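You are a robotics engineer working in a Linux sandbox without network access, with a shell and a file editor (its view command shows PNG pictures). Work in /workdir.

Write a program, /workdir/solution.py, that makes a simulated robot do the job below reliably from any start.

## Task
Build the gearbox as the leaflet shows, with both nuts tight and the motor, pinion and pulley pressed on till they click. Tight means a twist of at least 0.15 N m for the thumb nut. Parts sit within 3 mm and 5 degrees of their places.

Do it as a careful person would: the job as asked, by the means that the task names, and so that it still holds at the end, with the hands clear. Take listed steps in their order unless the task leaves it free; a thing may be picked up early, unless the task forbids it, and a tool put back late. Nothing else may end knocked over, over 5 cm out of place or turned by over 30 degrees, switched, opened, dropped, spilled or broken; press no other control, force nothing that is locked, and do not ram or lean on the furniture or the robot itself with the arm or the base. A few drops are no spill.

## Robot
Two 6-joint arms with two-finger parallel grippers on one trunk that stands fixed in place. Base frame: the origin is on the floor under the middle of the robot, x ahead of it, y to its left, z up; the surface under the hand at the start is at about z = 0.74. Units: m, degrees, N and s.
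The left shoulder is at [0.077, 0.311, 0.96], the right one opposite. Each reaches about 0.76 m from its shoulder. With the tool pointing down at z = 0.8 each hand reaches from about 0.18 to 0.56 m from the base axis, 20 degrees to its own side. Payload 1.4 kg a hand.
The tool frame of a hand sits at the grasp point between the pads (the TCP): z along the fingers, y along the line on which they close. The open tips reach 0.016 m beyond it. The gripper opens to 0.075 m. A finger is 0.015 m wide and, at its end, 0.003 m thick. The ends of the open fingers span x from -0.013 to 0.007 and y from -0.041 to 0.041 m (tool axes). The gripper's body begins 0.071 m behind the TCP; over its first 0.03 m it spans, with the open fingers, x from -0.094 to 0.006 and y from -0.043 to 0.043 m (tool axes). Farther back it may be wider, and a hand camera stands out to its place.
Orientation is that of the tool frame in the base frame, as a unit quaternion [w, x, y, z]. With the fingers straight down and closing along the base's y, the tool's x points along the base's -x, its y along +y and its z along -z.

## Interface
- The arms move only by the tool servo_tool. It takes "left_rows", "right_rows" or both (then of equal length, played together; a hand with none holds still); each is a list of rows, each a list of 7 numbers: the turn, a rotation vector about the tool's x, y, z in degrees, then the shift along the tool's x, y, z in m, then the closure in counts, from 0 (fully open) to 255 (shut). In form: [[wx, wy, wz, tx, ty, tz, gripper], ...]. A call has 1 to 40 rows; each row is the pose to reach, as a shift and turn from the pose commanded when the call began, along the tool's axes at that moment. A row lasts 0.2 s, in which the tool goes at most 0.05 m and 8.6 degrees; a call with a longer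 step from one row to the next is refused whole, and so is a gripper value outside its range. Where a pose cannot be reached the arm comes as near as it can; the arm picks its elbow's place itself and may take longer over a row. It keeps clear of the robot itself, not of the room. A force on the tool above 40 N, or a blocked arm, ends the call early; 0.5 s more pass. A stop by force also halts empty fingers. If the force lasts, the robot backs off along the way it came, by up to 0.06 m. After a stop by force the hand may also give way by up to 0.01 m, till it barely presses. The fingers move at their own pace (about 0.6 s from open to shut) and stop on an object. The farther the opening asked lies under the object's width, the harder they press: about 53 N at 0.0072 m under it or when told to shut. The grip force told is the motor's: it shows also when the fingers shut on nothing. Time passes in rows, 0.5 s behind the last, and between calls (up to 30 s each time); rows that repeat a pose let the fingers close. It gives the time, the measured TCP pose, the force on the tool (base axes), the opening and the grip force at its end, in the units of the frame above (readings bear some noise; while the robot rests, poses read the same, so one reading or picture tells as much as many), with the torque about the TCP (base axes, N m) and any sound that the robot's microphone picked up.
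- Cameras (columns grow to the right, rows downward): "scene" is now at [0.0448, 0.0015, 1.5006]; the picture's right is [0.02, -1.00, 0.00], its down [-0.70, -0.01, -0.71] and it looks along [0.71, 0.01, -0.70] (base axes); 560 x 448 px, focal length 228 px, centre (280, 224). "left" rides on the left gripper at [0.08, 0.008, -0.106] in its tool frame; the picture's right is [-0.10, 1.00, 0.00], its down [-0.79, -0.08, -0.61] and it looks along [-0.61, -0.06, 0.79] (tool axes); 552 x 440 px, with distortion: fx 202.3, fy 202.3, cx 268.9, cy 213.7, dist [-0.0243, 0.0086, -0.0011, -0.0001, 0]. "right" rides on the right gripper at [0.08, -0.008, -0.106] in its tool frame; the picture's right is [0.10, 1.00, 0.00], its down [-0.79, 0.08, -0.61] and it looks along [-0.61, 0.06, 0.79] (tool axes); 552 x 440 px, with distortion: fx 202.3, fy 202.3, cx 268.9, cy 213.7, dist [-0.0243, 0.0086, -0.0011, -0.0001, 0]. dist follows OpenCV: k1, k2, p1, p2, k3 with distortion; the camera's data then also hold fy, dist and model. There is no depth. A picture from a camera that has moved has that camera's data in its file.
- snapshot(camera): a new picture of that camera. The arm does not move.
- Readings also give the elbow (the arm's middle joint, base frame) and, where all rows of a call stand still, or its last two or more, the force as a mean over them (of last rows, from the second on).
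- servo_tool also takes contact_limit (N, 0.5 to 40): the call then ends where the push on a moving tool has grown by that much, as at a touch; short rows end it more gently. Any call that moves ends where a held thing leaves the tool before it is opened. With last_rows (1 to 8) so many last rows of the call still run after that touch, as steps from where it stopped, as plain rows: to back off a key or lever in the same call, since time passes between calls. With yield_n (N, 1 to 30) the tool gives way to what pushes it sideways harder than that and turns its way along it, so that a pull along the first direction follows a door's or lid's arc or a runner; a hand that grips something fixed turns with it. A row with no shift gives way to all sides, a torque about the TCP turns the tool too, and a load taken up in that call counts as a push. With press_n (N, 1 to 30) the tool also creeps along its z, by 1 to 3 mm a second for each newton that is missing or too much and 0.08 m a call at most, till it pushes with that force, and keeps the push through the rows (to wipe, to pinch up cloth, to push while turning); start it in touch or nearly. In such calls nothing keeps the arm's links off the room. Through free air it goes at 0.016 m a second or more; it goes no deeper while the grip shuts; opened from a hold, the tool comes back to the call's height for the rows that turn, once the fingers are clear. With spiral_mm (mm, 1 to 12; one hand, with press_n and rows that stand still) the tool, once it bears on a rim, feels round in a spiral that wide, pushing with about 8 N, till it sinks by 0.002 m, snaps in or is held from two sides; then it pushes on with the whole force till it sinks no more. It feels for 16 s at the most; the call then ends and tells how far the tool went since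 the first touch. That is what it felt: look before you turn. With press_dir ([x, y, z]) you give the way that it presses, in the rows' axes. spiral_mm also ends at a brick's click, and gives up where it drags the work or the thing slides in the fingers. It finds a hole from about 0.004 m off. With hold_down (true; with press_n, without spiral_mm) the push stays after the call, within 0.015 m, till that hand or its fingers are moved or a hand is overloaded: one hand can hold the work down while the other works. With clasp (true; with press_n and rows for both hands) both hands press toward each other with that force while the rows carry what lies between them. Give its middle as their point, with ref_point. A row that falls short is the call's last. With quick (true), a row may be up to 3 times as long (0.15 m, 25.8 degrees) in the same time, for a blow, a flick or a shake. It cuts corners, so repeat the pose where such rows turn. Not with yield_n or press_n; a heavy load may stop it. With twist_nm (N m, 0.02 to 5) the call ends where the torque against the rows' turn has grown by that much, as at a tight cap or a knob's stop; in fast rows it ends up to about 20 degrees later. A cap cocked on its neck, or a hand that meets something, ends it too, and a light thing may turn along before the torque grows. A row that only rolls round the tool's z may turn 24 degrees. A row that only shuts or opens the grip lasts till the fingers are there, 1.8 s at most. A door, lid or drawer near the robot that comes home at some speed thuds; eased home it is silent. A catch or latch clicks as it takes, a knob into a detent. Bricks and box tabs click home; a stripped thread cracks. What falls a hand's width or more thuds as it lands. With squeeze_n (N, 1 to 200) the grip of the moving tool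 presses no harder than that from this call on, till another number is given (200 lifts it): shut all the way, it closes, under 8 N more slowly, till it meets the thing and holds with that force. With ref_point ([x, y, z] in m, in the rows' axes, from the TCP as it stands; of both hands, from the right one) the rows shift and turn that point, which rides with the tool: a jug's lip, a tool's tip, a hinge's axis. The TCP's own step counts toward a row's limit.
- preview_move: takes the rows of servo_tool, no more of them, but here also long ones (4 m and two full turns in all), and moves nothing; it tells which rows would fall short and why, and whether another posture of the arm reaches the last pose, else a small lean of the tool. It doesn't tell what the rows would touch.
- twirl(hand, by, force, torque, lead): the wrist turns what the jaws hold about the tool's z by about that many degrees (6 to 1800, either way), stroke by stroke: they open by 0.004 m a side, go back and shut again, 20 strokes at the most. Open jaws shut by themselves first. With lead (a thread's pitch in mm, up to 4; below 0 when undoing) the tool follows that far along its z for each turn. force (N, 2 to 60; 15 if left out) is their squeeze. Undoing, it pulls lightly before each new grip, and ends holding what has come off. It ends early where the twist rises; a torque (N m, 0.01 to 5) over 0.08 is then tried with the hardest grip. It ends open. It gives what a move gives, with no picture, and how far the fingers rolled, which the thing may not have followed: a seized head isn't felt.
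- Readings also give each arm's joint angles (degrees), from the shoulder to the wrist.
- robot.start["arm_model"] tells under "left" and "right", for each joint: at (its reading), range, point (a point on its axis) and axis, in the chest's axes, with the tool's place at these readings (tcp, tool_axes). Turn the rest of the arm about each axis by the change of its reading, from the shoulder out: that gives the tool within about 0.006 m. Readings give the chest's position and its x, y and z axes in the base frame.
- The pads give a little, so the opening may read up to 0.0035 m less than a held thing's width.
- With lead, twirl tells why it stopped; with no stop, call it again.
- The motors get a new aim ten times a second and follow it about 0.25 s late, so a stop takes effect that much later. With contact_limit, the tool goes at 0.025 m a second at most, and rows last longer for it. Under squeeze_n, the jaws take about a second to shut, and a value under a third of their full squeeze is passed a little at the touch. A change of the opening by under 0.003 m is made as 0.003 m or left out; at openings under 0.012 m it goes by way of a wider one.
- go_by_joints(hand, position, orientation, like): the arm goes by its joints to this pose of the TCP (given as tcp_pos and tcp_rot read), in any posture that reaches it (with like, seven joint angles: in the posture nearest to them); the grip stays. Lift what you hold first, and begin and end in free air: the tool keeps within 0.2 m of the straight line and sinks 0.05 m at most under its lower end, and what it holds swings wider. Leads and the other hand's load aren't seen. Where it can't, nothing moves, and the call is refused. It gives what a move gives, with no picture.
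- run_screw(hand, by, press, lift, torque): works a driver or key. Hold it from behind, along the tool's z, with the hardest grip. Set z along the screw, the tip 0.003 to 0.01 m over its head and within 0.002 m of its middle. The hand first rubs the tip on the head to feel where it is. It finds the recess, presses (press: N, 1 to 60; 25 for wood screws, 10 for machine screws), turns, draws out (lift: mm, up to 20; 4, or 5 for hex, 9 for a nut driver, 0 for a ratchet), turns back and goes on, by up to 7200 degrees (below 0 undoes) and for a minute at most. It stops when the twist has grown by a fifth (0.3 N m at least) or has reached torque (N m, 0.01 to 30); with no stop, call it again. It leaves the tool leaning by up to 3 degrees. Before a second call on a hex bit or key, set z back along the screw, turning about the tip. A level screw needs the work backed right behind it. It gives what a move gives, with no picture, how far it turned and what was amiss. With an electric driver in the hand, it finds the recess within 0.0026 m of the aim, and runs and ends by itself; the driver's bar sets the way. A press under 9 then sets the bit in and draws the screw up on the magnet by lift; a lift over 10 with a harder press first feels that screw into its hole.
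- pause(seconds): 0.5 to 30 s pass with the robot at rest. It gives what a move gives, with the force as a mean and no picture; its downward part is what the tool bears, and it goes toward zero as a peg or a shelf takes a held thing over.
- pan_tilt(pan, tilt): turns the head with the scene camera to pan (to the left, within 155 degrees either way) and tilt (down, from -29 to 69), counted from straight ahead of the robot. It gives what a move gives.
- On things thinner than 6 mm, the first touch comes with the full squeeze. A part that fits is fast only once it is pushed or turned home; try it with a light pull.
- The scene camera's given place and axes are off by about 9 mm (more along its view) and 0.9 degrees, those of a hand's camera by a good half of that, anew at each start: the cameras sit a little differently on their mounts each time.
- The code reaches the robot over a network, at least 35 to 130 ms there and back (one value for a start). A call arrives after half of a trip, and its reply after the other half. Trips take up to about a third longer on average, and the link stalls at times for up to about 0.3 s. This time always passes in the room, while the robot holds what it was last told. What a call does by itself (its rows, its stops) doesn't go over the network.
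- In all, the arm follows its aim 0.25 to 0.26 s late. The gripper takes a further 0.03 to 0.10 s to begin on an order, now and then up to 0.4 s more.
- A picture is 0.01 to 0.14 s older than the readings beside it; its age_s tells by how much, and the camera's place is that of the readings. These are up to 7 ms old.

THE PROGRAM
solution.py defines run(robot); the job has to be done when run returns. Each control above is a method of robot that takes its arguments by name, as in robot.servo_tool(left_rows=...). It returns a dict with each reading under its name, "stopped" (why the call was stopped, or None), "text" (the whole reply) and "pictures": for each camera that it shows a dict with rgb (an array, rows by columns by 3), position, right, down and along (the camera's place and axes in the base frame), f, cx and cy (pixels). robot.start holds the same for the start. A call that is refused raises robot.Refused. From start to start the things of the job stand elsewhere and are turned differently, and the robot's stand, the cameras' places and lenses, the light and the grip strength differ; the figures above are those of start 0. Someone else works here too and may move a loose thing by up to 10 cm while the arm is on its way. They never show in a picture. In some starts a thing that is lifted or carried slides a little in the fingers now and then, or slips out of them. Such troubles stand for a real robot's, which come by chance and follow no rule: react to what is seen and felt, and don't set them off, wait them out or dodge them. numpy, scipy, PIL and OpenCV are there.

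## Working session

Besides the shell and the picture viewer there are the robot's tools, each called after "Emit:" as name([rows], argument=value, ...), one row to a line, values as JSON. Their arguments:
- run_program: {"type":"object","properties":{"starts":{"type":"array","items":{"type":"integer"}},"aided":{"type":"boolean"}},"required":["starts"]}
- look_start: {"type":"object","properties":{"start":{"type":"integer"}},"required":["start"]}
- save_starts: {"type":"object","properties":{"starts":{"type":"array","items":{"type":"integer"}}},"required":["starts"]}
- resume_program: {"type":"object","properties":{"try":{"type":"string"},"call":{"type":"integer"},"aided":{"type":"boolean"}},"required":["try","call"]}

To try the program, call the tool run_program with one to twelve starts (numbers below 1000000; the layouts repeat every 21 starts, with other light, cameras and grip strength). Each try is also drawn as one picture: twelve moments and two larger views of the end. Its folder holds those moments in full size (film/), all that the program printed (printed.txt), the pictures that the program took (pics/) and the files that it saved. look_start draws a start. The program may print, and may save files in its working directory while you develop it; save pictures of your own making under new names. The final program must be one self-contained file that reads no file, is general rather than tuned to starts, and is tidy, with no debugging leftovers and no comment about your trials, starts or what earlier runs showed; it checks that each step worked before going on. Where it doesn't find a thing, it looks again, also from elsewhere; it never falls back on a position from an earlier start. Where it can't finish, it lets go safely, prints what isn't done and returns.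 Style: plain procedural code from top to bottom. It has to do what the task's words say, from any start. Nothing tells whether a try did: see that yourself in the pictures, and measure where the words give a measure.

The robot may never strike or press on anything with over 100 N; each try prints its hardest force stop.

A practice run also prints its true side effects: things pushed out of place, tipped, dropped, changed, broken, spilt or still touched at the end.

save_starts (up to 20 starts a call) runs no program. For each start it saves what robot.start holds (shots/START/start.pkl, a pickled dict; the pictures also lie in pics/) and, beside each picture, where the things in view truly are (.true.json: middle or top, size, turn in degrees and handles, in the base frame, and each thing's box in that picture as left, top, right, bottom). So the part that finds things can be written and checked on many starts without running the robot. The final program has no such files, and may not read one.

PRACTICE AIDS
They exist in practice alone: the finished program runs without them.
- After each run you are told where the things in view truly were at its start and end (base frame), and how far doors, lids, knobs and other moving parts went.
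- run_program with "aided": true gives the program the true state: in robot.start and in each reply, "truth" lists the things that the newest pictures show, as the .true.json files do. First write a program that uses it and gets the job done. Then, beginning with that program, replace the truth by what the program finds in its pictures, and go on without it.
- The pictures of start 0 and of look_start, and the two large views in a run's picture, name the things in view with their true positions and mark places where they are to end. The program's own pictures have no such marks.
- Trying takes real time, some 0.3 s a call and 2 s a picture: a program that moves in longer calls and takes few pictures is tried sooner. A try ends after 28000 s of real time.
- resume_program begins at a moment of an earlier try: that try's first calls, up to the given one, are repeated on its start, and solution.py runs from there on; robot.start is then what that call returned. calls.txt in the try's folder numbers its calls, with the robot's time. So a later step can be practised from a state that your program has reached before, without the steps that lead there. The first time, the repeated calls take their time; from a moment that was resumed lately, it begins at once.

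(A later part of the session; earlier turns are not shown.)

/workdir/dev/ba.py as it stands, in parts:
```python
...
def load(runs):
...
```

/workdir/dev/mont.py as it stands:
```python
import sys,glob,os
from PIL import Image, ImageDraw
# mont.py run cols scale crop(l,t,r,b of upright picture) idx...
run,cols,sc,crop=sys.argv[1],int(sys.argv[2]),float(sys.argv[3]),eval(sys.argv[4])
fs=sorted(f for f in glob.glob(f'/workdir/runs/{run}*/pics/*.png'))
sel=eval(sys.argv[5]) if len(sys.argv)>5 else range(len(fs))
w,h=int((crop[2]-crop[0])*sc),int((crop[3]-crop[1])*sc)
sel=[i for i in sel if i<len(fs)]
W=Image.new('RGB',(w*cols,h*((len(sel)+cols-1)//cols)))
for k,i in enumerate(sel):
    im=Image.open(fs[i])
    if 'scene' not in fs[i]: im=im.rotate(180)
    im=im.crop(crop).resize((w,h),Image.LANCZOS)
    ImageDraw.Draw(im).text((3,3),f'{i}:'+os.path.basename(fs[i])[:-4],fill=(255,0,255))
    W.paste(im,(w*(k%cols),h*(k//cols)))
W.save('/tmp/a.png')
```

View /tmp/a.png

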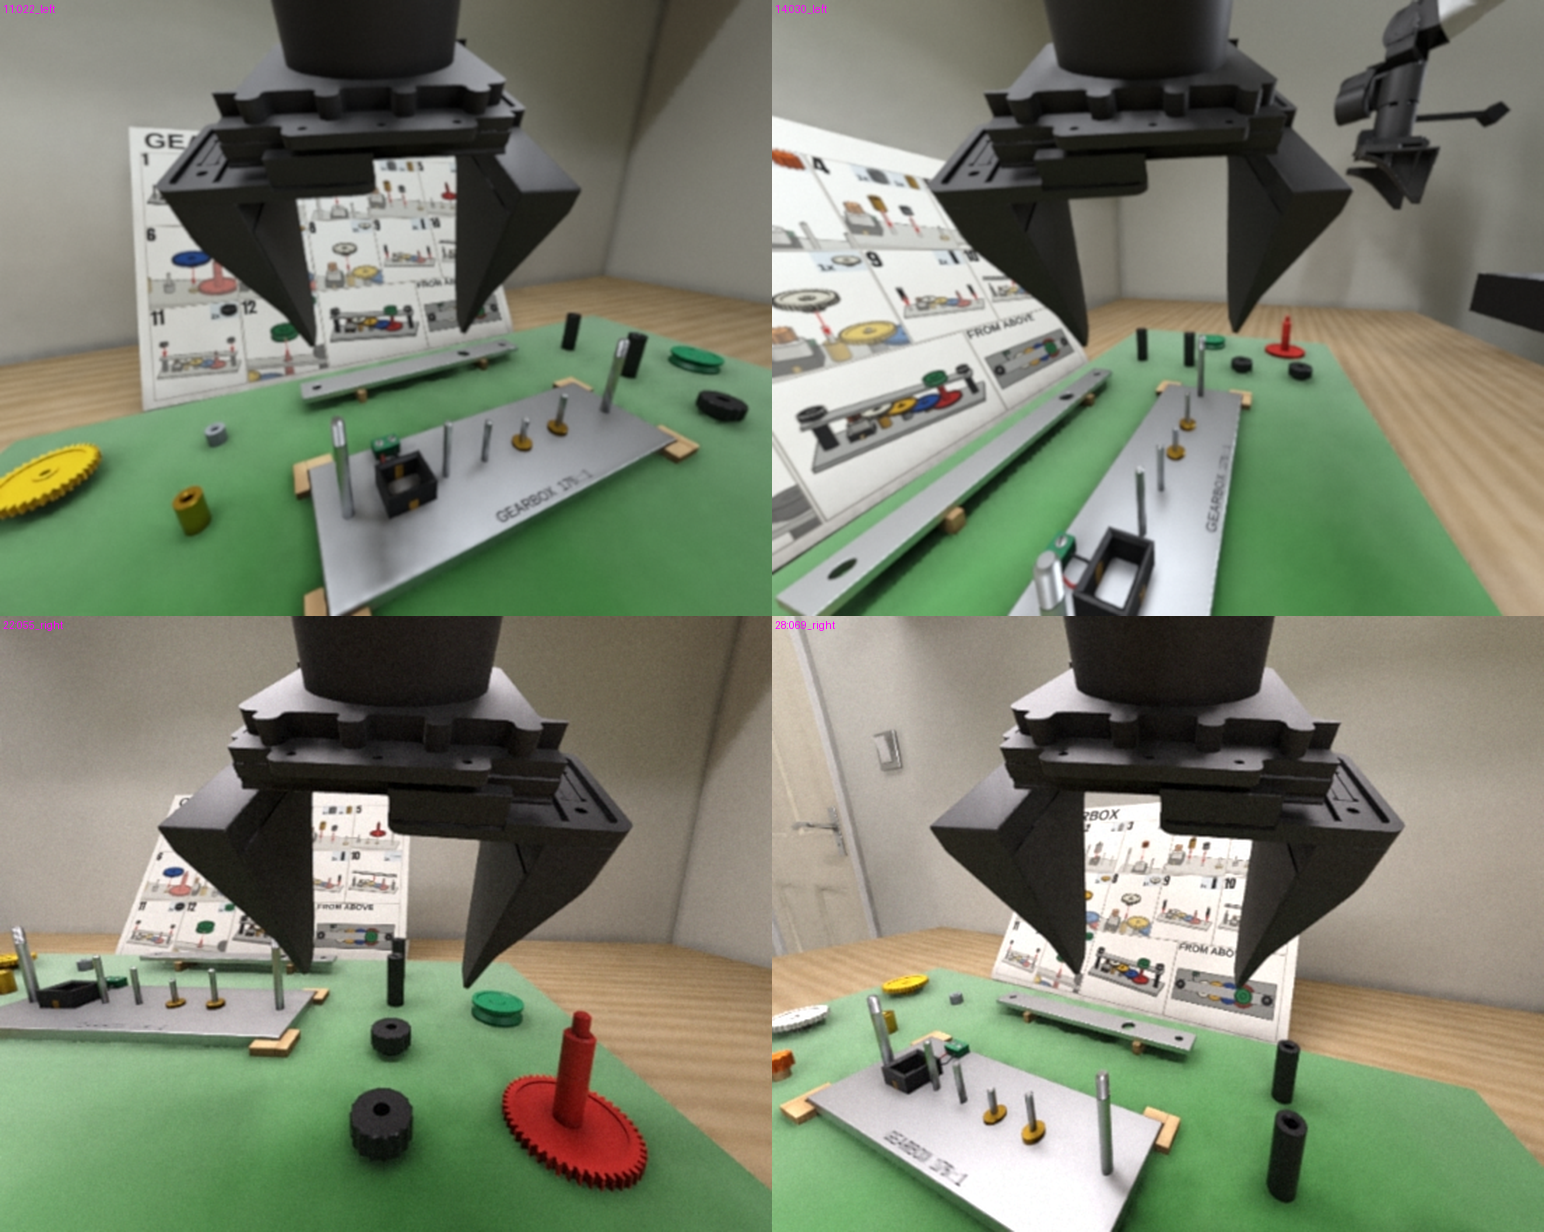

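```bash
cd /workdir; head -c 3800 runs/006_start2/printed.txt; python3 - <<'E'
import pickle,numpy as np
L=pickle.load(open('runs/006_start2/log.pkl','rb'))
for n,k,r,c in L:
    if n=='servo_tool':
        for h in('left','right'):
            if h+'_rows' in k and k[h+'_rows'][-1][6]>0: print(h,k[h+'_rows'][-1][6],r[h+'_finger_gap'],r[h+'_finger_force'])
print(L[0][2]['arm_model']['left']['range'])
print(L[5][2]['text'])
print(np.round(L[0][2]['arm_model']['left']['point'],3).tolist(),L[0][2]['arm_model']['left']['tcp'])
E
```

```text
A  0.0 q [ 0.3 -0.6  0.4  0.6  0.1 -0.2] qc [0. 0. 0. 0. 0. 0.] p [-3.9  0.1  2.8]
A  1.0 q [ 0.2 -0.3 -0.2  0.7  0.1 -0.2] qc [-0.11  0.25 -0.43  0.18 -0.06 -0.09] p [-1.7 -0.7  3.2]
A  2.0 q [ 0.1 -0.  -0.5  0.7  0.1 -0.3] qc [-0.22  0.51 -0.86  0.36 -0.12 -0.19] p [-0.4 -0.3  2.6]
A  3.0 q [-0.   0.2 -1.1  0.7  0.1 -0.3] qc [-0.33  0.77 -1.29  0.54 -0.17 -0.28] p [ 2.5 -0.6  3.6]
A  4.0 q [-0.2  0.3 -1.2  0.7 -0.  -0.3] qc [-0.44  1.03 -1.73  0.72 -0.23 -0.37] p [3.5 1.1 3.7]
A  5.0 q [-0.2  0.6 -1.7  0.8  0.1 -0.3] qc [-0.54  1.29 -2.17  0.9  -0.29 -0.46] p [5.1 0.5 3.7]
A  6.0 q [-0.3  0.9 -2.1  0.9 -0.  -0.3] qc [-0.65  1.55 -2.61  1.09 -0.34 -0.55] p [6.7 1.  2.9]
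A  5.0 q [-0.3  0.9 -2.   0.8 -0.  -0.3] qc [-0.54  1.29 -2.17  0.9  -0.29 -0.46] p [6.6 0.9 3. ]
A  4.0 q [-0.2  0.8 -1.9  0.8  0.1 -0.3] qc [-0.44  1.03 -1.73  0.72 -0.23 -0.37] p [6.2 0.5 3.1]
A  3.0 q [-0.2  0.8 -1.9  0.8  0.1 -0.3] qc [-0.33  0.77 -1.29  0.54 -0.17 -0.28] p [5.8 0.3 3.3]
A  2.0 q [-0.1  0.8 -1.6  0.7  0.1 -0.2] qc [-0.22  0.51 -0.86  0.36 -0.12 -0.19] p [4.3 0.2 1.4]
A  1.0 q [-0.1  0.8 -1.2  0.7  0.1 -0.2] qc [-0.11  0.25 -0.43  0.18 -0.06 -0.09] p [ 2.5  0.6 -0.9]
A  0.0 q [-0.   0.7 -0.7  0.6  0.1 -0.2] qc [0. 0. 0. 0. 0. 0.] p [ 0.2  1.  -3. ]
A -1.0 q [-0.   0.7 -0.3  0.5  0.1 -0.1] qc [ 0.11 -0.25  0.42 -0.17  0.06  0.09] p [-1.   0.8 -4.8]
A -2.0 q [0.2 0.5 0.1 0.4 0.1 0. ] qc [ 0.22 -0.51  0.84 -0.35  0.12  0.19] p [-2.8  0.5 -5.5]
A -3.0 q [0.3 0.3 0.4 0.3 0.1 0.1] qc [ 0.33 -0.76  1.26 -0.52  0.18  0.28] p [-4.3  0.2 -5.6]
A -4.0 q [0.4 0.1 0.9 0.1 0.1 0.2] qc [ 0.44 -1.01  1.68 -0.69  0.23  0.38] p [-5.9  0.1 -6.4]
A -5.0 q [ 0.4 -0.1  1.3  0.   0.1  0.2] qc [ 0.56 -1.25  2.09 -0.86  0.29  0.47] p [-7.1 -0.1 -6.1]
A -6.0 q [ 0.5 -0.4  1.6 -0.1  0.2  0.3] qc [ 0.67 -1.5   2.49 -1.02  0.35  0.57] p [-8.3 -0.4 -5.4]
Rep q [ 0.2 -0.4 -0.6  0.5  0.1  0.2] qc [0. 0. 0. 0. 0. 0.] p [ 1.3 -1.3  7. ]
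Rep q [ 0.2 -0.9 -0.4  0.5  0.1  0.2] qc [0. 0. 0. 0. 0. 0.] p [ 0.2 -1.4  9.6]
Rep q [-0.1 -0.5 -0.6  0.5  0.1 -0.1] qc [0. 0. 0. 0. 0. 0.] p [2.  0.6 7.4]
Rep q [-0.  -0.2 -0.5  0.5 -0.   0. ] qc [0. 0. 0. 0. 0. 0.] p [0.7 0.6 3.9]
D1 q [ 0.1  0.1  0.1  0.  -0.1  0. ] qc [0. 0. 0. 0. 0. 0.] p [-0.8 -0.2 -1. ]
D1 q [ 0.1 -0.  -0.1  0.2 -0.1 -0.1] qc [0. 0. 0. 0. 0. 0.] p [-0.8 -0.2  0. ]
D1 q [-0.   0.3 -0.   0.  -0.1  0. ] qc [0. 0. 0. 0. 0. 0.] p [-0.2  0.  -2.5]
D1 q [ 0.1  0.3 -0.  -0.1 -0.   0.1] qc [0. 0. 0. 0. 0. 0.] p [-0.3 -0.4 -2. ]
D2 q [ 0.2  0.3 -0.2  0.1 -0.  -0.1] qc [0. 0. 0. 0. 0. 0.] p [-0.8 -1.4 -1.3]
D2 q [ 0.1  0.2 -0.1  0.1 -0.1  0. ] qc [0. 0. 0. 0. 0. 0.] p [-0.7 -0.4 -1.2]
D2 q [-0.   0.1 -0.  -0.2 -0.   0.1] qc [0. 0. 0. 0. 0. 0.] p [ 0.1  0.3 -0.9]
D2 q [ 0.1  0.2  0.5 -0.2 -0.  -0.1] qc [0. 0. 0. 0. 0. 0.] p [-2.1  0.9 -4.2]
real 109.95011186599731 60.8
real 169.78380966186523 84.8
left 128 0.0371 0.1
left 255 0.0 45.9
right 255 0.0 45.6
right 128 0.0371 0.1
[[-148.0, 173.0], [-88.0, 118.0], [0.0, 0.0], [2.0, 175.0], [-88.0, 88.0], [2.0, 178.0], [-118.0, 118.0]]
clock: 4.8
left_tcp_pos: [0.5325, 0.0794, 0.8836]
left_tcp_rot: [0.268, 0.251, 0.928, -0.071]
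left_ft_force: [-4.3, 1.8, -1.2]
left_moment: [0.02, -0.02, 0.01]
left_finger_gap: 0.0751
left_finger_force: 0.1
left_joint angles: [24.5, 38.6, 0.0, 77.9, 31.4, 87.2, -4.9]
left_elbow: [0.228, 0.2232, 1.166]
right_tcp_pos: [0.2628, -0.466, 0.9803]
right_tcp_rot: [0.0, 0.0, 1.0, -0.007]
right_ft_force: [-0.2, -1.1, 0.1]
right_moment: [0.0, 0.05, 0.0]
right_finger_gap: 0.0751
right_finger_force: 0.1
right_joint angles: [-33.6, 5.1, 0.0, 99.1, 75.3, 90.7, -33.6]
right_elbow: [0.096, -0.3238, 1.2231]
left joints allow a turn about the tool's z of: [110.0, -120.0]
chest position: [-0.0, -0.0001, 0.96]
chest axes: [[1.0, 0.0, 0.0], [0.0, 1.0, 0.0], [0.0, 0.0, 1.0]]
head pan, tilt: [-10.1, 66.4]
[[0.06, 0.3, -0.041], [0.077, 0.311, 0.0], [0.077, 0.311, 0.0], [0.096, 0.324, 0.263], [0.308, 0.461, 0.26], [0.342, 0.482, 0.186], [0.308, 0.461, 0.151]] [0.2646, 0.4624, 0.0198]
```

```bash
cd /workdir; ls runs/006_start2/pics | grep png | tr '\n' ' '; python3 dev/mont.py 006_start2 3 2 "(150,100,410,320)" "[3,4,5,9,13,15]"
```

```text
000_left.png 000_right.png 000_scene.png 044_left.png 046_left.png 048_left.png 052_right.png 054_right.png 056_right.png 059_right.png 060_left.png 062_right.png 063_left.png 066_right.png 067_left.png 069_right.png 070_left.png 
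```

View /tmp/a.png

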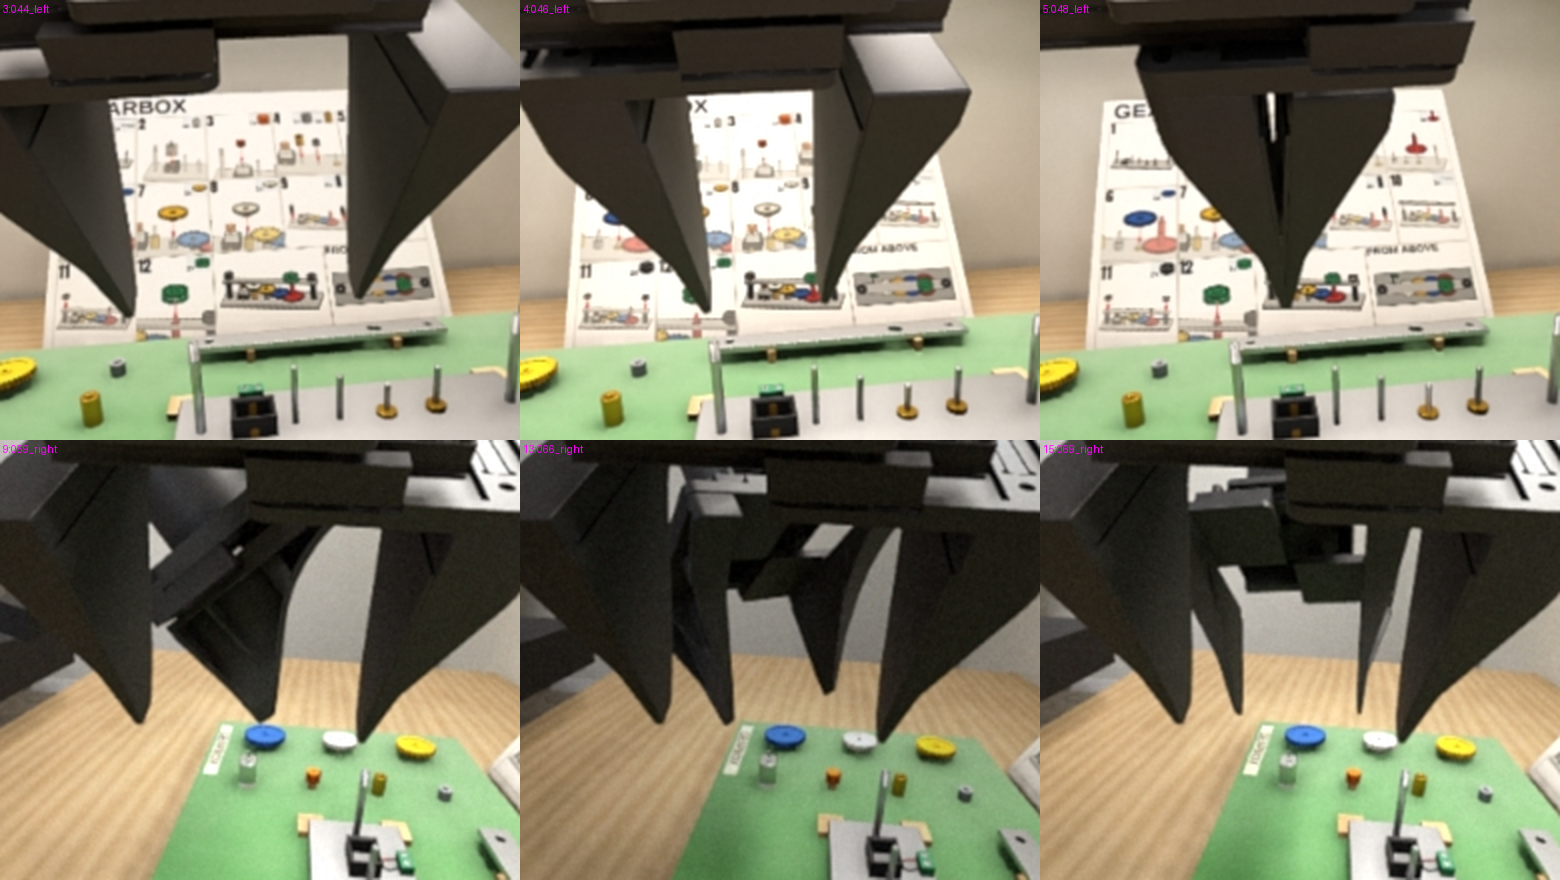

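```bash
mkdir -p /workdir/src && cd /workdir/src && cat > a_shapes.py <<'E'
"""Builds the gearbox of the leaflet.

Lengths are in millimetres. The bench frame sits on the middle of the green board, x away
from the robot, y to its left, z up. One Kalman filter holds the poses of the board, the
plate, the parts and the cameras, and the errors of the joints; every picture corrects it by
fitting the edges of the known shapes.
"""
import cv2
import numpy as np
from scipy.spatial import ConvexHull
from scipy.spatial.transform import Rotation

HANDS = ("left", "right")
UP = np.array([0.0, 0.0, 1.0])


# ---------------------------------------------------------------- poses and shapes

def turn(vector):
    return cv2.Rodrigues(np.asarray(vector, float))[0]


def turn_vector(rotation):
    return Rotation.from_matrix(rotation[:3, :3]).as_rotvec()


def pose(place=(0, 0, 0), rotation=np.eye(3)):
    matrix = np.eye(4)
    matrix[:3, :3], matrix[:3, 3] = rotation, place
    return matrix


def yawed(degrees):
    return pose(rotation=turn(UP * np.radians(degrees)))


def inverse(matrix):
    return pose(-matrix[:3, 3] @ matrix[:3, :3], matrix[:3, :3].T)


def carried(matrix, points):
    return np.asarray(points, float) @ matrix[:3, :3].T + matrix[:3, 3]


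def cross_matrix(vector):
    x, y, z = vector
    return np.array([[0, -z, y], [z, 0, -x], [-y, x, 0]])


def unit(vectors):
    return vectors / (np.linalg.norm(vectors, axis=-1, keepdims=True) + 1e-12)


def solid(corners, stuff, edges="tbs", rough=1.0):
    """A convex solid; edges names those that pictures show well: top, bottom, sides."""
    corners = np.array(corners, float)
    hull = ConvexHull(corners)
    planes, face = np.unique(hull.equations.round(5), axis=0, return_inverse=True)
    low, high = corners.min(0), corners.max(0)
    lines = []
    for i, (triangle, neighbours) in enumerate(zip(hull.simplices, hull.neighbors)):
        for k, j in enumerate(neighbours):
            a, b = triangle[k - 1], triangle[k - 2]
            heights = corners[[a, b], 2]
            kind = "t" if heights.min() == high[2] else "b" if heights.max() == low[2] else "s"
            if face[i] < face[j] and kind in edges:
                lines.append((a, b, face[i], face[j], "tbs".index(kind)))
    middle = (low + high) / 2
    return dict(corners=corners, planes=planes, lines=np.array(lines, int).reshape(-1, 5),
                stuff=stuff, rough=rough, middle=middle, half=(high - low) / 2,
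                radius=np.linalg.norm(corners - middle, axis=1).max())


def prism(outline, low, high, *looks):
    return solid([(x, y, z) for x, y in outline for z in (low, high)], *looks)


def box(x, y, half_x, half_y, *rest):
    return prism([(x + i * half_x, y + j * half_y) for i in (-1, 1) for j in (-1, 1)], *rest)


def circle(radius, count=24):
    angles = (np.arange(count) + 0.5) * 2 * np.pi / count
    return radius * np.c_[np.cos(angles), np.sin(angles)]


def rod(y, radius, *rest):
    return prism(circle(radius * 1.006) + (0, y), *rest)


def double_gear(radius, stuff):
    return [rod(0, radius, 9, 14, stuff, "tbs", 1.6), rod(0, 6.6, 0, 9, stuff, "bs", 1.6)]


def finger(side):
    """Tip and root of a finger in tool axes, with the pad at y = 0."""
    tip = [(5, 0, 16), (5, 2, 16), (-7, 0, 16), (-7, 2, 16)]
    waist = [(5, 0, -8), (5, 6, -8), (-27, 0, -8), (-27, 4, -8)]
    root = [(5, 0, -66), (5, 23, -47), (5, 23, -66), (-51, 0, -35), (-51, 8, -35),
            (-94, 0, -51), (-94, 10, -51), (-94, 0, -66), (-94, 10, -66)]
    return [solid(np.multiply(tip + waist, (1, side, 1)), "finger", "ts"),
            solid(np.multiply(waist + root, (1, side, 1)), "hand", "")]


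def palm():
    return [box(-44, 0, 50, 52, -101, -62, "hand", ""),
            prism(circle(34, 12) + (-43, 0), -215, -101, "hand", ""),
            box(88, 0, 22, 28, -136, -102, "lens", ""),
            box(30, 0, 45, 10, -150, -125, "lens", "")]


def board():
    solids = [box(0, 0, 145, 300, -25, 0, "board", "t")]
    for i in (-1, 1):
        solids.append(box(100, 2.5 + i * 60, 14.75, 3, 0, 10, "wood"))
        for j in (-1, 1):
            solids.append(box(-5 + i * 39.5, 2.5 + j * 104.5, 3.4, 10.9, 0, 6, "wood"))
            solids.append(box(-5 + i * 28.6, 2.5 + j * 111.9, 7.5, 3.4, 0, 6, "wood"))
    return solids


PILLAR, POCKET, AXLE_1, AXLE_2, AXLE_3, AXLE_4 = 92.5, 62.5, 38.5, 12.5, -15.5, -45.5


def plate():
    return [box(0, 0, 34.7, 107.1, 0, 8, "metal", "t"),
            box(0, POCKET, 10.4, 12.9, 8, 21, "black"),
            box(27.3, POCKET, 3.1, 7.9, 8, 16, "terminal"),
            rod(PILLAR, 3, 8, 64, "steel", "s"), rod(-PILLAR, 3, 8, 64, "steel", "s"),
            rod(AXLE_1, 2, 8, 41, "steel", "s"), rod(AXLE_2, 2, 8, 33, "steel", "s"),
            rod(AXLE_3, 2, 11, 28, "steel", "s"), rod(AXLE_4, 2, 11, 31.5, "steel", "s"),
            rod(AXLE_3, 5.9, 8, 11, "brass"), rod(AXLE_4, 5.9, 8, 11, "brass")]


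def part_shapes():
    """Each part stands upright on its own origin."""
    sleeve = [rod(0, 7, 0, 40, "black")]
    nut = [rod(0, 11.8, 4, 14, "black"), rod(0, 7.5, 0, 4, "black", "bs")]
    return {
        "motor": [prism(np.clip(circle(10, 32), (-7.5, -10), (7.5, 10)), 0, 24, "steel"),
                  rod(0, 1, 24, 34, "steel", "s")],
        "pinion": [rod(0, 6.6, 0, 10, "orange", "tbs", 1.6)],
        "long spacer": [rod(0, 6, 0, 19, "brass")],
        "short spacer": [rod(0, 6, 0, 11, "grey")],
        "red gear": [rod(0, 24.5, 0, 5, "red", "tbs", 1.6), rod(0, 5.4, 5, 41, "red", "ts"),
                     rod(0, 3, 41, 50, "red", "ts")],
        "blue gear": double_gear(22.5, "blue"),
        "yellow gear": double_gear(20.3, "yellow"),
        "white gear": double_gear(18.3, "white"),
        "first sleeve": sleeve,
        "second sleeve": sleeve,
        "bridge": [box(0, 0, 11, 104.4, 0, 5, "metal", "t")],
        "first nut": nut,
        "second nut": nut,
        "pulley": [rod(0, 17.8, 9, 12, "teal", "t"), rod(0, 15, 3, 9, "teal", ""),
                   rod(0, 17.8, 0, 3, "teal", "b")],
    }
E
cat > b_state.py <<'E'


# ---------------------------------------------------------------- arms

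JOINTS = [0, 1, 3, 4, 5, 6]
arms = {}


def set_up_arm(hand, start):
    model = start["arm_model"][hand]
    u, _, vt = np.linalg.svd(np.array(model["tool_axes"]).T)
    chest = np.array(start["chest position"])
    arms[hand] = dict(axes=unit(np.array(model["axis"], float)[JOINTS]),
                      points=(np.array(model["point"])[JOINTS] + chest) * 1000,
                      zero=np.radians(model["at"])[JOINTS],
                      limits=np.radians(model["range"])[JOINTS],
                      tool=pose((model["tcp"] + chest) * 1000, u @ vt))


def forward(hand, angles):
    """The tool's pose in the base frame, and each joint's twist (shift at the origin, turn)."""
    arm, link, axes, points = arms[hand], np.eye(4), [], []
    for axis, point, angle in zip(arm["axes"], arm["points"], angles - arm["zero"]):
        axes.append(link[:3, :3] @ axis)
        points.append(link[:3, :3] @ point + link[:3, 3])
        rotation = turn(axis * angle)
        link = link @ pose(point - rotation @ point, rotation)
    return link @ arm["tool"], np.vstack([np.cross(points, axes).T, np.transpose(axes)])


def backward(hand, goal, angles):
    """Joint angles near the given ones for a tool pose in the base frame, and the miss."""
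    for _ in range(25):
        tool, twists = forward(hand, angles)
        twists[:3] -= cross_matrix(tool[:3, 3]) @ twists[3:]
        twists[3:] *= 300
        miss = np.r_[goal[:3, 3] - tool[:3, 3], 300 * turn_vector(goal @ inverse(tool))]
        if np.abs(miss).max() < 0.005:
            break
        step = np.linalg.solve(twists.T @ twists + np.eye(6), twists.T @ miss)
        angles = angles + step / max(1, np.abs(step).max() / 0.4)
    return angles, np.linalg.norm(miss)


# ---------------------------------------------------------------- the filter

frames = {}
belief = dict(covariance=np.zeros((0, 0)))
SAG = np.radians(0.15)


def spread(shift, degrees):
    return np.r_[np.broadcast_to(shift, 3), np.radians(np.broadcast_to(degrees, 3))]


def new_slot(sigmas):
    old = belief["covariance"]
    belief["covariance"] = np.diag(np.r_[np.zeros(len(old)), np.square(sigmas)])
    belief["covariance"][:len(old), :len(old)] = old
    return slice(len(old), len(old) + len(sigmas))


def set_frame(name, parent, local, sigmas, solids=None):
    """Adds a frame, or starts its estimate afresh."""
    frame = frames.setdefault(name, dict(solids=[]))
    if "slot" not in frame:
        frame["slot"] = new_slot(sigmas)
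    frame.update(parent=parent, local=local, solids=frame["solids"] if solids is None else solids)
    belief["covariance"][frame["slot"]] = 0
    belief["covariance"][:, frame["slot"]] = 0
    doubt(name, sigmas)


def doubt(name, sigmas):
    slot = frames[name]["slot"]
    belief["covariance"][slot, slot] += np.diag(np.square(sigmas))


def set_up_hand(hand, start):
    set_up_arm(hand, start)
    slot = new_slot([np.radians(2)] * 6 + [SAG] * 6)
    frames[hand] = dict(parent="base", slot=slot, errors=np.zeros(12), solids=palm())
    for side in (-1, 1):
        frames[hand, side] = dict(parent=hand, solids=finger(side))
    read_arm(hand, start)
    mount = inverse(read_pose(hand, start)) @ camera_pose(start["pictures"][hand])
    set_frame(hand + " camera", hand, mount, spread(3, 0.6))


def read_pose(hand, reply):
    rotation = Rotation.from_quat(np.roll(reply[hand + "_tcp_rot"], -1)).as_matrix()
    return pose(np.array(reply[hand + "_tcp_pos"]) * 1000, rotation)


def camera_pose(picture):
    u, _, vt = np.linalg.svd(np.array([picture[k] for k in ("right", "down", "along")]).T)
    return pose(np.array(picture["position"]) * 1000, u @ vt)


def read_arm(hand, reply):
    """Takes in a reading. The part of the joint errors that hangs on the posture fades."""
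    arm, frame = arms[hand], frames[hand]
    rough = np.radians(reply[hand + "_joint angles"])[JOINTS]
    angles = backward(hand, read_pose(hand, reply), rough)[0]
    kept = np.exp(-np.linalg.norm(angles - arm.get("angles", angles)) / 0.6)
    slot = slice(frame["slot"].start + 6, frame["slot"].stop)
    covariance = belief["covariance"]
    covariance[slot] *= kept
    covariance[:, slot] *= kept
    covariance[slot, slot] += np.eye(6) * SAG ** 2 * (1 - kept ** 2)
    frame["errors"] = frame["errors"] * np.repeat([1, kept], 6)
    arm.update(angles=angles, gap=reply[hand + "_finger_gap"] * 1000)
    for side in (-1, 1):
        frames[hand, side]["local"] = pose((0, side * arm["gap"] / 2, 0))


def joint_errors(hand):
    return frames[hand]["errors"].reshape(2, 6).sum(0)


def located(name):
    """A frame's pose on the bench, and how it twists with the filter's state."""
    if name is None:
        return np.eye(4), np.zeros((6, len(belief["covariance"])))
    frame = frames[name]
    parent, twists = located(frame["parent"])
    if name in HANDS:
        local, own = forward(name, arms[name]["angles"] + joint_errors(name))
        twists[:, frame["slot"]] = np.tile(own_twists(parent, parent) @ own, 2)
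    else:
        local = frame["local"]
        if "slot" in frame:
            twists[:, frame["slot"]] = own_twists(parent, parent @ local)
    return parent @ local, twists


def own_twists(parent, child):
    twists = np.kron(np.eye(2), parent[:3, :3])
    twists[:3, 3:] = cross_matrix(child[:3, 3]) @ parent[:3, :3]
    return twists


def where(name, seen_from=None):
    return inverse(located(seen_from)[0]) @ located(name)[0]


def nudge(change):
    for name, frame in frames.items():
        if name in HANDS:
            frame["errors"] = frame["errors"] + change[frame["slot"]]
        elif "slot" in frame:
            step, local = change[frame["slot"]], frame["local"]
            frame["local"] = pose(local[:3, 3] + step[:3], turn(step[3:]) @ local[:3, :3])


def relative(name, other):
    """A frame's pose in another, and how that pose changes with the filter's state."""
    (child, child_twists), (parent, parent_twists) = located(name), located(other)
    slopes = np.linalg.solve(own_twists(parent, child), child_twists - parent_twists)
    return inverse(parent) @ child, slopes


def attach(name, parent):
    local, slopes = relative(name, parent)
    change = np.eye(len(belief["covariance"]))
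    change[frames[name]["slot"]] = slopes
    belief["covariance"] = change @ belief["covariance"] @ change.T
    frames[name].update(parent=parent, local=local)


def constrain(name, other, goal, sigmas):
    """Tells the filter that a frame lies at that pose in another, where the sigmas are finite."""
    local, slopes = relative(name, other)
    miss = np.r_[goal[:3, 3] - local[:3, 3], turn_vector(goal @ inverse(local))]
    told = np.isfinite(sigmas)
    slopes, covariance = slopes[told], belief["covariance"]
    expected = slopes @ covariance @ slopes.T + np.diag(np.square(sigmas[told]))
    gain = np.linalg.solve(expected, slopes @ covariance).T
    belief["covariance"] = covariance - gain @ expected @ gain.T
    nudge(gain @ miss[told])


def remembered():
    return {name: dict(frame) for name, frame in frames.items()}, belief["covariance"].copy()


def recall(memory):
    frames.clear()
    frames.update({name: dict(frame) for name, frame in memory[0].items()})
    belief["covariance"] = memory[1].copy()
E
cat > c_vision.py <<'E'


# ---------------------------------------------------------------- pictures

def make_view(camera, picture):
    return dict(frame=camera + " camera", rgb=picture["rgb"],
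                image=cv2.GaussianBlur(picture["rgb"].astype(np.float32), (0, 0), 0.6),
                focal=np.array([picture["f"], picture.get("fy", picture["f"])]),
                centre=np.array([picture["cx"], picture["cy"]]),
                lens=np.array(picture.get("dist", np.zeros(5)), float))


def distorted(view, flat):
    k1, k2, p1, p2, k3 = view["lens"]
    x, y = flat[..., 0], flat[..., 1]
    r2 = np.minimum(x * x + y * y, 4)
    k = 1 + r2 * (k1 + r2 * (k2 + r2 * k3))
    return np.stack([x * k + 2 * p1 * x * y + p2 * (r2 + 2 * x * x),
                     y * k + 2 * p2 * x * y + p1 * (r2 + 2 * y * y)], -1)


def project(view, eye, points):
    seen = (points - eye[:3, 3]) @ eye[:3, :3]
    flat = seen[..., :2] / np.maximum(seen[..., 2:], 1)
    return distorted(view, flat) * view["focal"] + view["centre"]


def rays(view, eye, pixels):
    flat = goal = (pixels - view["centre"]) / view["focal"]
    for _ in range(4):
        flat = flat + goal - distorted(view, flat)
    return unit(np.c_[flat, np.ones(len(flat))] @ eye[:3, :3].T)


def in_picture(view, pixels, margin=6):
    size = np.array(view["image"].shape[1::-1])
    return ((pixels > margin) & (pixels < size - 1 - margin)).all(-1)


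def scenery(left_out=()):
    """All solids, each with its frame's name and pose."""
    return [(name, place, shape) for name in frames if name not in left_out
            for place in [where(name)] for shape in frames[name]["solids"]]


def cast(origin, directions, solids, swell=0.0):
    """Distance, solid number and face normal of each ray's first hit."""
    depth, hit = np.full(len(directions), np.inf), np.full(len(directions), -1)
    normal = np.zeros_like(directions)
    for number, (_, place, shape) in enumerate(solids):
        offset = carried(place, shape["middle"]) - origin
        outside = offset @ offset - (shape["radius"] + 4) ** 2
        near = np.flatnonzero(directions @ offset > (np.sqrt(outside) if outside > 0 else -np.inf))
        if not len(near) or (shape["stuff"] == "lens" and outside < 0):
            continue
        normals = shape["planes"][:, :3] @ place[:3, :3].T
        margin = 2.5 if shape["stuff"] == "hand" else swell
        height = normals @ (origin - place[:3, 3]) + shape["planes"][:, 3] - margin
        slope = directions[near] @ normals.T + 1e-12
        entries = np.where(slope < 0, -height / slope, -np.inf)
        entry = entries.max(1)
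        leave = np.where(slope > 0, -height / slope, np.inf).min(1)
        first = (0 < entry) & (entry < np.minimum(leave, depth[near]))
        depth[near[first]], hit[near[first]] = entry[first], number
        normal[near[first]] = normals[entries[first].argmax(1)]
    return depth, hit, normal


def subset(table, kept):
    return {key: column[kept] for key, column in table.items()}


def outline_points(shape, eye, focal):
    """Points, directions and stretch numbers along the edges that a solid shows to the eye."""
    planes, lines = shape["planes"], shape["lines"]
    front = planes[:, :3] @ eye + planes[:, 3] > 0
    sharp = (planes[lines[:, 2], :3] * planes[lines[:, 3], :3]).sum(1) < 0.6
    one, two = front[lines[:, 2]], front[lines[:, 3]]
    lines = lines[(one != two) | (one & sharp & (shape["stuff"] != "finger"))]
    starts = shape["corners"][lines[:, 0]]
    spans = shape["corners"][lines[:, 1]] - starts
    step = min(np.linalg.norm(eye - shape["middle"]), 300) / focal * (2 + shape["radius"] / 100)
    ends = np.cumsum(np.r_[0, np.linalg.norm(spans, axis=1)])
    marks = np.arange(step / 2, ends[-1], step)
    line = np.searchsorted(ends, marks) - 1
    share = (marks - ends[line]) / (ends[line + 1] - ends[line])
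    x, y, _ = ((starts + spans / 2 - shape["middle"]) / shape["half"]).T
    stretch = 4 * lines[:, 4] + 2 * (x + 0.9 * y > 0) + (y > 0.9 * x)
    return starts[line] + share[:, None] * spans[line], unit(spans)[line], stretch[line]


def expected_edges(view, solids):
    """The edge points that should show in the picture, with what lies on either side."""
    eye, pieces = where(view["frame"]), []
    for number, (_, place, shape) in enumerate(solids):
        local, along, stretch = outline_points(shape, carried(inverse(place), eye[:3, 3]),
                                               view["focal"][0])
        pieces.append((local, carried(place, local), along @ place[:3, :3].T,
                       np.full(len(local), number), 12 * number + stretch))
    edges = dict(zip(("local", "point", "along", "solid", "stretch"),
                     map(np.concatenate, zip(*pieces))))
    edges["pixel"] = project(view, eye, edges["point"])
    sight = edges["point"] - eye[:3, 3]
    edges = subset(edges, in_picture(view, edges["pixel"]) & (sight @ eye[:3, 2] > 20))
    sight = edges["point"] - eye[:3, 3]
    depth = cast(eye[:3, 3], unit(sight), solids, -0.2)[0]
    edges = subset(edges, depth > np.linalg.norm(sight, axis=1) - 0.4)
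    along = unit(project(view, eye, edges["point"] + 0.1 * edges["along"]) - edges["pixel"])
    edges["across"] = along[:, ::-1] * (1, -1)
    beside = [edges["pixel"] + s * edges["across"] for s in (-0.7, 0.7, -2.2, 2.2)]
    _, hit, normal = cast(eye[:3, 3], rays(view, eye, np.vstack(beside)), solids)
    stuff = np.array([shape["stuff"] for _, _, shape in solids] + ["room"])[hit].reshape(4, -1)
    normal = normal.reshape(4, -1, 3)
    edges["stuff"] = stuff[:2].T
    edges["clean"] = (stuff[:2] == stuff[2:]).all(0)
    edges["frame"] = np.array([list(frames).index(name) for name, _, _ in solids])[edges["solid"]]
    edges["rough"] = np.array([shape["rough"] for _, _, shape in solids])[edges["solid"]]
    dark = np.isin(stuff[:2], ("black", "finger")).all(0)
    marked = (stuff[0] != stuff[1]) | ((normal[0] * normal[1]).sum(1) < 0.6)
    return subset(edges, marked & ~dark & ~np.isin(stuff, ("hand", "lens")).any(0))


def sampled(image, pixels):
    pixels = pixels.astype(np.float32)
    return cv2.remap(image, pixels[..., 0], pixels[..., 1], cv2.INTER_CUBIC,
                     borderMode=cv2.BORDER_REPLICATE)


def greenness(colours):
    red, green, blue = np.moveaxis(colours, -1, 0)
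    return (green - (red + blue) / 2) / (colours.mean(-1) + 20)


def find_edges(view, edges, reach):
    """For each expected point, the offsets of the three likeliest edges across it."""
    widest = int(reach.max() + 3)
    offsets = np.arange(-widest, widest + 0.1, 0.5)
    across = edges["across"]
    line = edges["pixel"][:, None] + offsets[:, None] * across[:, None]
    aside = 0.8 * across[:, None, ::-1] * (1, -1)
    profile = (sampled(view["image"], line + aside) + sampled(view["image"], line - aside)) / 2
    slope = np.linalg.norm(profile[:, 2:] - profile[:, :-2], axis=2)
    before, peak, after = slope[:, 2:-4], slope[:, 3:-3], slope[:, 4:-2]
    near, far, offsets = profile[:, :-8], profile[:, 8:], offsets[4:-4]
    score = peak * ((peak > before) & (peak >= after) & (np.abs(offsets) <= reach[:, None]))
    green = -np.diff((edges["stuff"] == "board") * 1.0)
    greener = green * (greenness(near) - greenness(far))
    score *= np.where(green == 0, 1, np.clip((greener - 0.03) / 0.1, 0, 1))
    dark = np.diff(np.isin(edges["stuff"], ("black", "finger")) * 1.0)
    score *= dark * (near - far).sum(2) >= 0
    best = np.argsort(-score, axis=1)[:, :3]
    brighter = (far - near).sum(2) / ((far + near).sum(2) + 20)
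    found = offsets + 0.25 * (before - after) / np.minimum(before - 2 * peak + after, -1e-6)
    found = np.take_along_axis(found + BLOOM * np.clip(3 * brighter, -1, 1), best, 1)
    score = np.take_along_axis(score, best, 1)
    return np.where((score > 0.3 * score[:, :1]) & (score > 4), found, 1e3)


BLOOM = 0.25


def edge_slopes(view, edges):
    """Where the edge points now fall, across their edges, and how that hangs on the state."""
    eye, eye_twists = located(view["frame"])
    moved = np.zeros(len(edges["frame"]))
    slopes = np.zeros((len(moved), len(belief["covariance"])))
    for number in np.unique(edges["frame"]):
        own = edges["frame"] == number
        place, twists = located(list(frames)[number])
        points, across = carried(place, edges["local"][own]), edges["across"][own]
        moved[own] = ((project(view, eye, points) - edges["pixel"][own]) * across).sum(1)
        seen = (points - eye[:3, 3]) @ eye[:3, :3]
        pull = across * view["focal"] / seen[:, 2:]
        pull = np.c_[pull, -(pull * seen[:, :2]).sum(1) / seen[:, 2]] @ eye[:3, :3].T
        slopes[own] = np.c_[pull, np.cross(points, pull)] @ (twists - eye_twists)
    return moved, slopes


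def fit(view, first_step=None):
    """Corrects the filter by a picture; returns the edge points with their misses in pixels."""
    prior = belief["covariance"]
    change = np.zeros(len(prior)) if first_step is None else first_step
    nudge(change)
    for widest in (8, 5, 3, 1.7, 1, 0.5):
        edges = expected_edges(view, scenery())
        if not len(edges["frame"]):
            return dict(edges, miss=np.zeros(0))
        slopes = edge_slopes(view, edges)[1]
        sigma = np.sqrt(((slopes @ prior) * slopes).sum(1) + 0.25)
        if sigma.max() < 0.7 * widest:
            continue
        sigma = np.minimum(sigma, widest)
        found = find_edges(view, edges, 2.5 * sigma + 1.7)
        _, stretch, count = np.unique(edges["stretch"], return_inverse=True, return_counts=True)
        scale = sigma * edges["rough"]
        trust = np.where(edges["clean"], 1, 0.25) / (1 + count[stretch] / 10) / scale ** 2
        trust[(sigma > 2.5) & ~np.isin(edges["stuff"], ("board", "finger")).any(1)] *= 0.2
        for slack in (2, 1.5, 1, 1, 1):
            moved, slopes = edge_slopes(view, edges)
            misses = moved[:, None] - found
            miss = misses[np.arange(len(misses)), np.abs(misses).argmin(1)]
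            weight = trust / (1 + (miss / (scale * slack)) ** 2) ** 2
            information = slopes.T @ (slopes * weight[:, None])
            posterior = np.linalg.solve(np.eye(len(prior)) + prior @ information, prior)
            step = posterior @ (information @ change - slopes.T @ (weight * miss)) - change
            nudge(step)
            change = change + step
    belief["covariance"] = (posterior + posterior.T) / 2
    return dict(edges, miss=miss / edges["rough"])


def agreement(edges, name):
    """The share of a frame's edge points that the picture bears out, and their number."""
    own = edges["frame"] == list(frames).index(name)
    return (np.abs(edges["miss"][own]) < 0.7).sum() / max(own.sum(), 1), own.sum()
E
cat > ../dev/off.py <<'E'
# offline helpers
import sys,pickle,glob,json,time,os
from PIL import Image
def load_src(names='abc'):
    src=''.join(open(f).read() for f in sorted(glob.glob('/workdir/src/[%s]_*.py'%names)))
    open('/tmp/lib.py','w').write(src)
    exec(compile(src,'/tmp/lib.py','exec'),globals())
load_src(os.environ.get('SRC','a-e'))
np.set_printoptions(precision=2,suppress=True,linewidth=200)
TRUE={'blue gear':(-85,245,0),'white gear':(-3,245,0),'yellow gear':(79,245,0),'motor':(-95,165,0),'pinion':(-35,165,8),'long spacer':(25,165,0),'short spacer':(85,165,0),'bridge':(100,2.5,10),
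 'first nut':(-95,-170,0),'second nut':(-35,-170,0),'first sleeve':(25,-170,0),'second sleeve':(85,-170,0),'red gear':(-85,-245,0),'pulley':(10,-245,0)}
def draw(view,edges,k=3,crop=None):
    im=cv2.resize(view['rgb'],None,fx=k,fy=k,interpolation=cv2.INTER_CUBIC)
    eye=where(view['frame']);pl=[where(n) for n in frames]
    X=np.array([carried(pl[f],l) for f,l in zip(edges['frame'],edges['local'])]).reshape(-1,3)
    for p,r in zip(project(view,eye,X),edges.get('miss',np.zeros(len(X)))):
        col=(0,255,255) if abs(r)<.4 else (255,255,0) if abs(r)<1 else (255,0,0)
        cv2.circle(im,tuple(np.round(((p+.5)*k-.5)*16).astype(int)),12,col,-1,cv2.LINE_AA,4)
    if 'scene' not in view['frame']: im=im[::-1,::-1]
    if crop: im=im[crop[1]*k:crop[3]*k,crop[0]*k:crop[2]*k]
    return im
def save(ims,cols=1,name='/tmp/a.png'):
    h=max(i.shape[0] for i in ims);w=max(i.shape[1] for i in ims)
    W=np.zeros((h*((len(ims)+cols-1)//cols),w*cols,3),np.uint8)
    for k,i in enumerate(ims): W[k//cols*h:k//cols*h+i.shape[0],k%cols*w:k%cols*w+i.shape[1]]=i
    Image.fromarray(W).save(name)
def true_world(start):
    frames.clear();arms.clear();belief['covariance']=np.zeros((0,0))
    frames['board']=dict(parent=None,local=pose(),solids=board())
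    set_frame('base',None,pose((-550,-25,-765)),spread(5,(.2,.2,.5)))
    set_frame('plate',None,pose((-5,2.5,0)),spread((1,1,0),(0,0,.3)),plate())
    for h in HANDS:set_up_hand(h,start)
    for n,s in part_shapes().items(): set_frame(n,None,pose(TRUE[n]),spread((1,1,0),(0,0,1 if n in('bridge','motor') else 0)),s)
E
cat > ../dev/u1.py <<'E'
from off import *
run=sys.argv[1]
L=pickle.load(open(f'/workdir/runs/{run}/log.pkl','rb'))
true_world(L[0][2]);ims=[]
for n,k,r,c in L[1:]:
    if n=='snapshot':
        h=k['camera'];v=make_view(h,r['pictures'][h]);T0=where(h);t=time.time()
        E=fit(v);T=where(h)
        print(h,'%.2fs'%(time.time()-t),len(E['miss']),'inl %.2f'%np.mean(np.abs(E['miss'])<.7),'jump',T[:3,3]-T0[:3,3],np.degrees(turn_vector(T@inverse(T0))),'fing %.2f'%agreement(E,(h,1))[0],'mount',frames[h+' camera']['local'][:3,3])
        ims.append(draw(v,E,2))
    elif 'left_tcp_pos' in r:
        for h in HANDS:read_arm(h,r)
for h in HANDS:print(np.degrees(frames[h]['errors']))
save([ims[i] for i in eval(sys.argv[2])],2)
E
cd ../dev && python3 u1.py 006_start2 "[1,10]"
```

```text
left 0.30s 1346 inl 0.21 jump [-5.8  -5.62  5.88] [ 1.26 -0.14  0.46] fing 0.82 mount [  73.83    1.16 -104.64]
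left 0.18s 1334 inl 0.18 jump [-0.09  0.17 -0.22] [-0.04  0.02 -0.07] fing 0.70 mount [  73.74    1.09 -104.71]
left 0.17s 1318 inl 0.17 jump [-0.05 -0.03  0.28] [-0.02 -0.05 -0.09] fing 0.00 mount [  73.71    0.82 -104.67]
right 0.30s 1336 inl 0.68 jump [ 0.8  -0.53 -5.62] [-2.16  1.1   0.44] fing 0.17 mount [  78.82  -12.35 -105.37]
right 0.16s 1284 inl 0.69 jump [-0.5  -0.74  0.17] [-0.08 -0.04 -0.24] fing 0.50 mount [  78.04  -12.78 -104.71]
right 0.16s 1319 inl 0.70 jump [ 0.17  0.22 -0.24] [ 0.   -0.   -0.03] fing 0.64 mount [  78.11  -12.89 -105.09]
right 0.21s 1013 inl 0.73 jump [ 3.71 -2.66  0.18] [-0.63 -0.11 -0.39] fing 0.68 mount [  78.51  -13.84 -104.66]
left 0.19s 1378 inl 0.19 jump [ 0.01 -0.26  0.29] [-0.04 -0.1  -0.18] fing 0.23 mount [  73.84    0.31 -104.7 ]
right 0.11s 942 inl 0.75 jump [ 0.01 -0.15  0.16] [-0.05  0.    0.02] fing 0.82 mount [  78.6   -13.92 -104.5 ]
left 0.18s 1392 inl 0.20 jump [-0.02 -0.1  -0.  ] [-0.01 -0.03 -0.03] fing 0.89 mount [  73.79   -0.   -104.74]
right 0.16s 1031 inl 0.74 jump [ 0.07 -0.03  0.16] [ 0.01 -0.02 -0.02] fing 0.73 mount [  78.64  -13.89 -104.47]
left 0.23s 1243 inl 0.16 jump [ 0.05  1.21 -0.09] [ 0.05 -0.8   0.01] fing 0.78 mount [  72.88   -0.9  -105.39]
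right 0.16s 1033 inl 0.73 jump [-0.03 -0.03  0.07] [-0.01  0.   -0.01] fing 0.79 mount [  78.67  -13.79 -104.47]
left 0.22s 1148 inl 0.19 jump [ 0.52 -0.79  1.27] [-0.68 -0.67 -0.24] fing 0.52 mount [  72.71   -1.56 -105.56]
[ 2.29 -0.12 -0.26 -0.13  1.35  0.02  0.01 -0.18 -0.06 -0.08 -0.03 -0.03]
[-0.67  0.01  1.11  1.14  2.08 -0.5  -0.21  0.07 -0.02  0.    0.08 -0.14]
```

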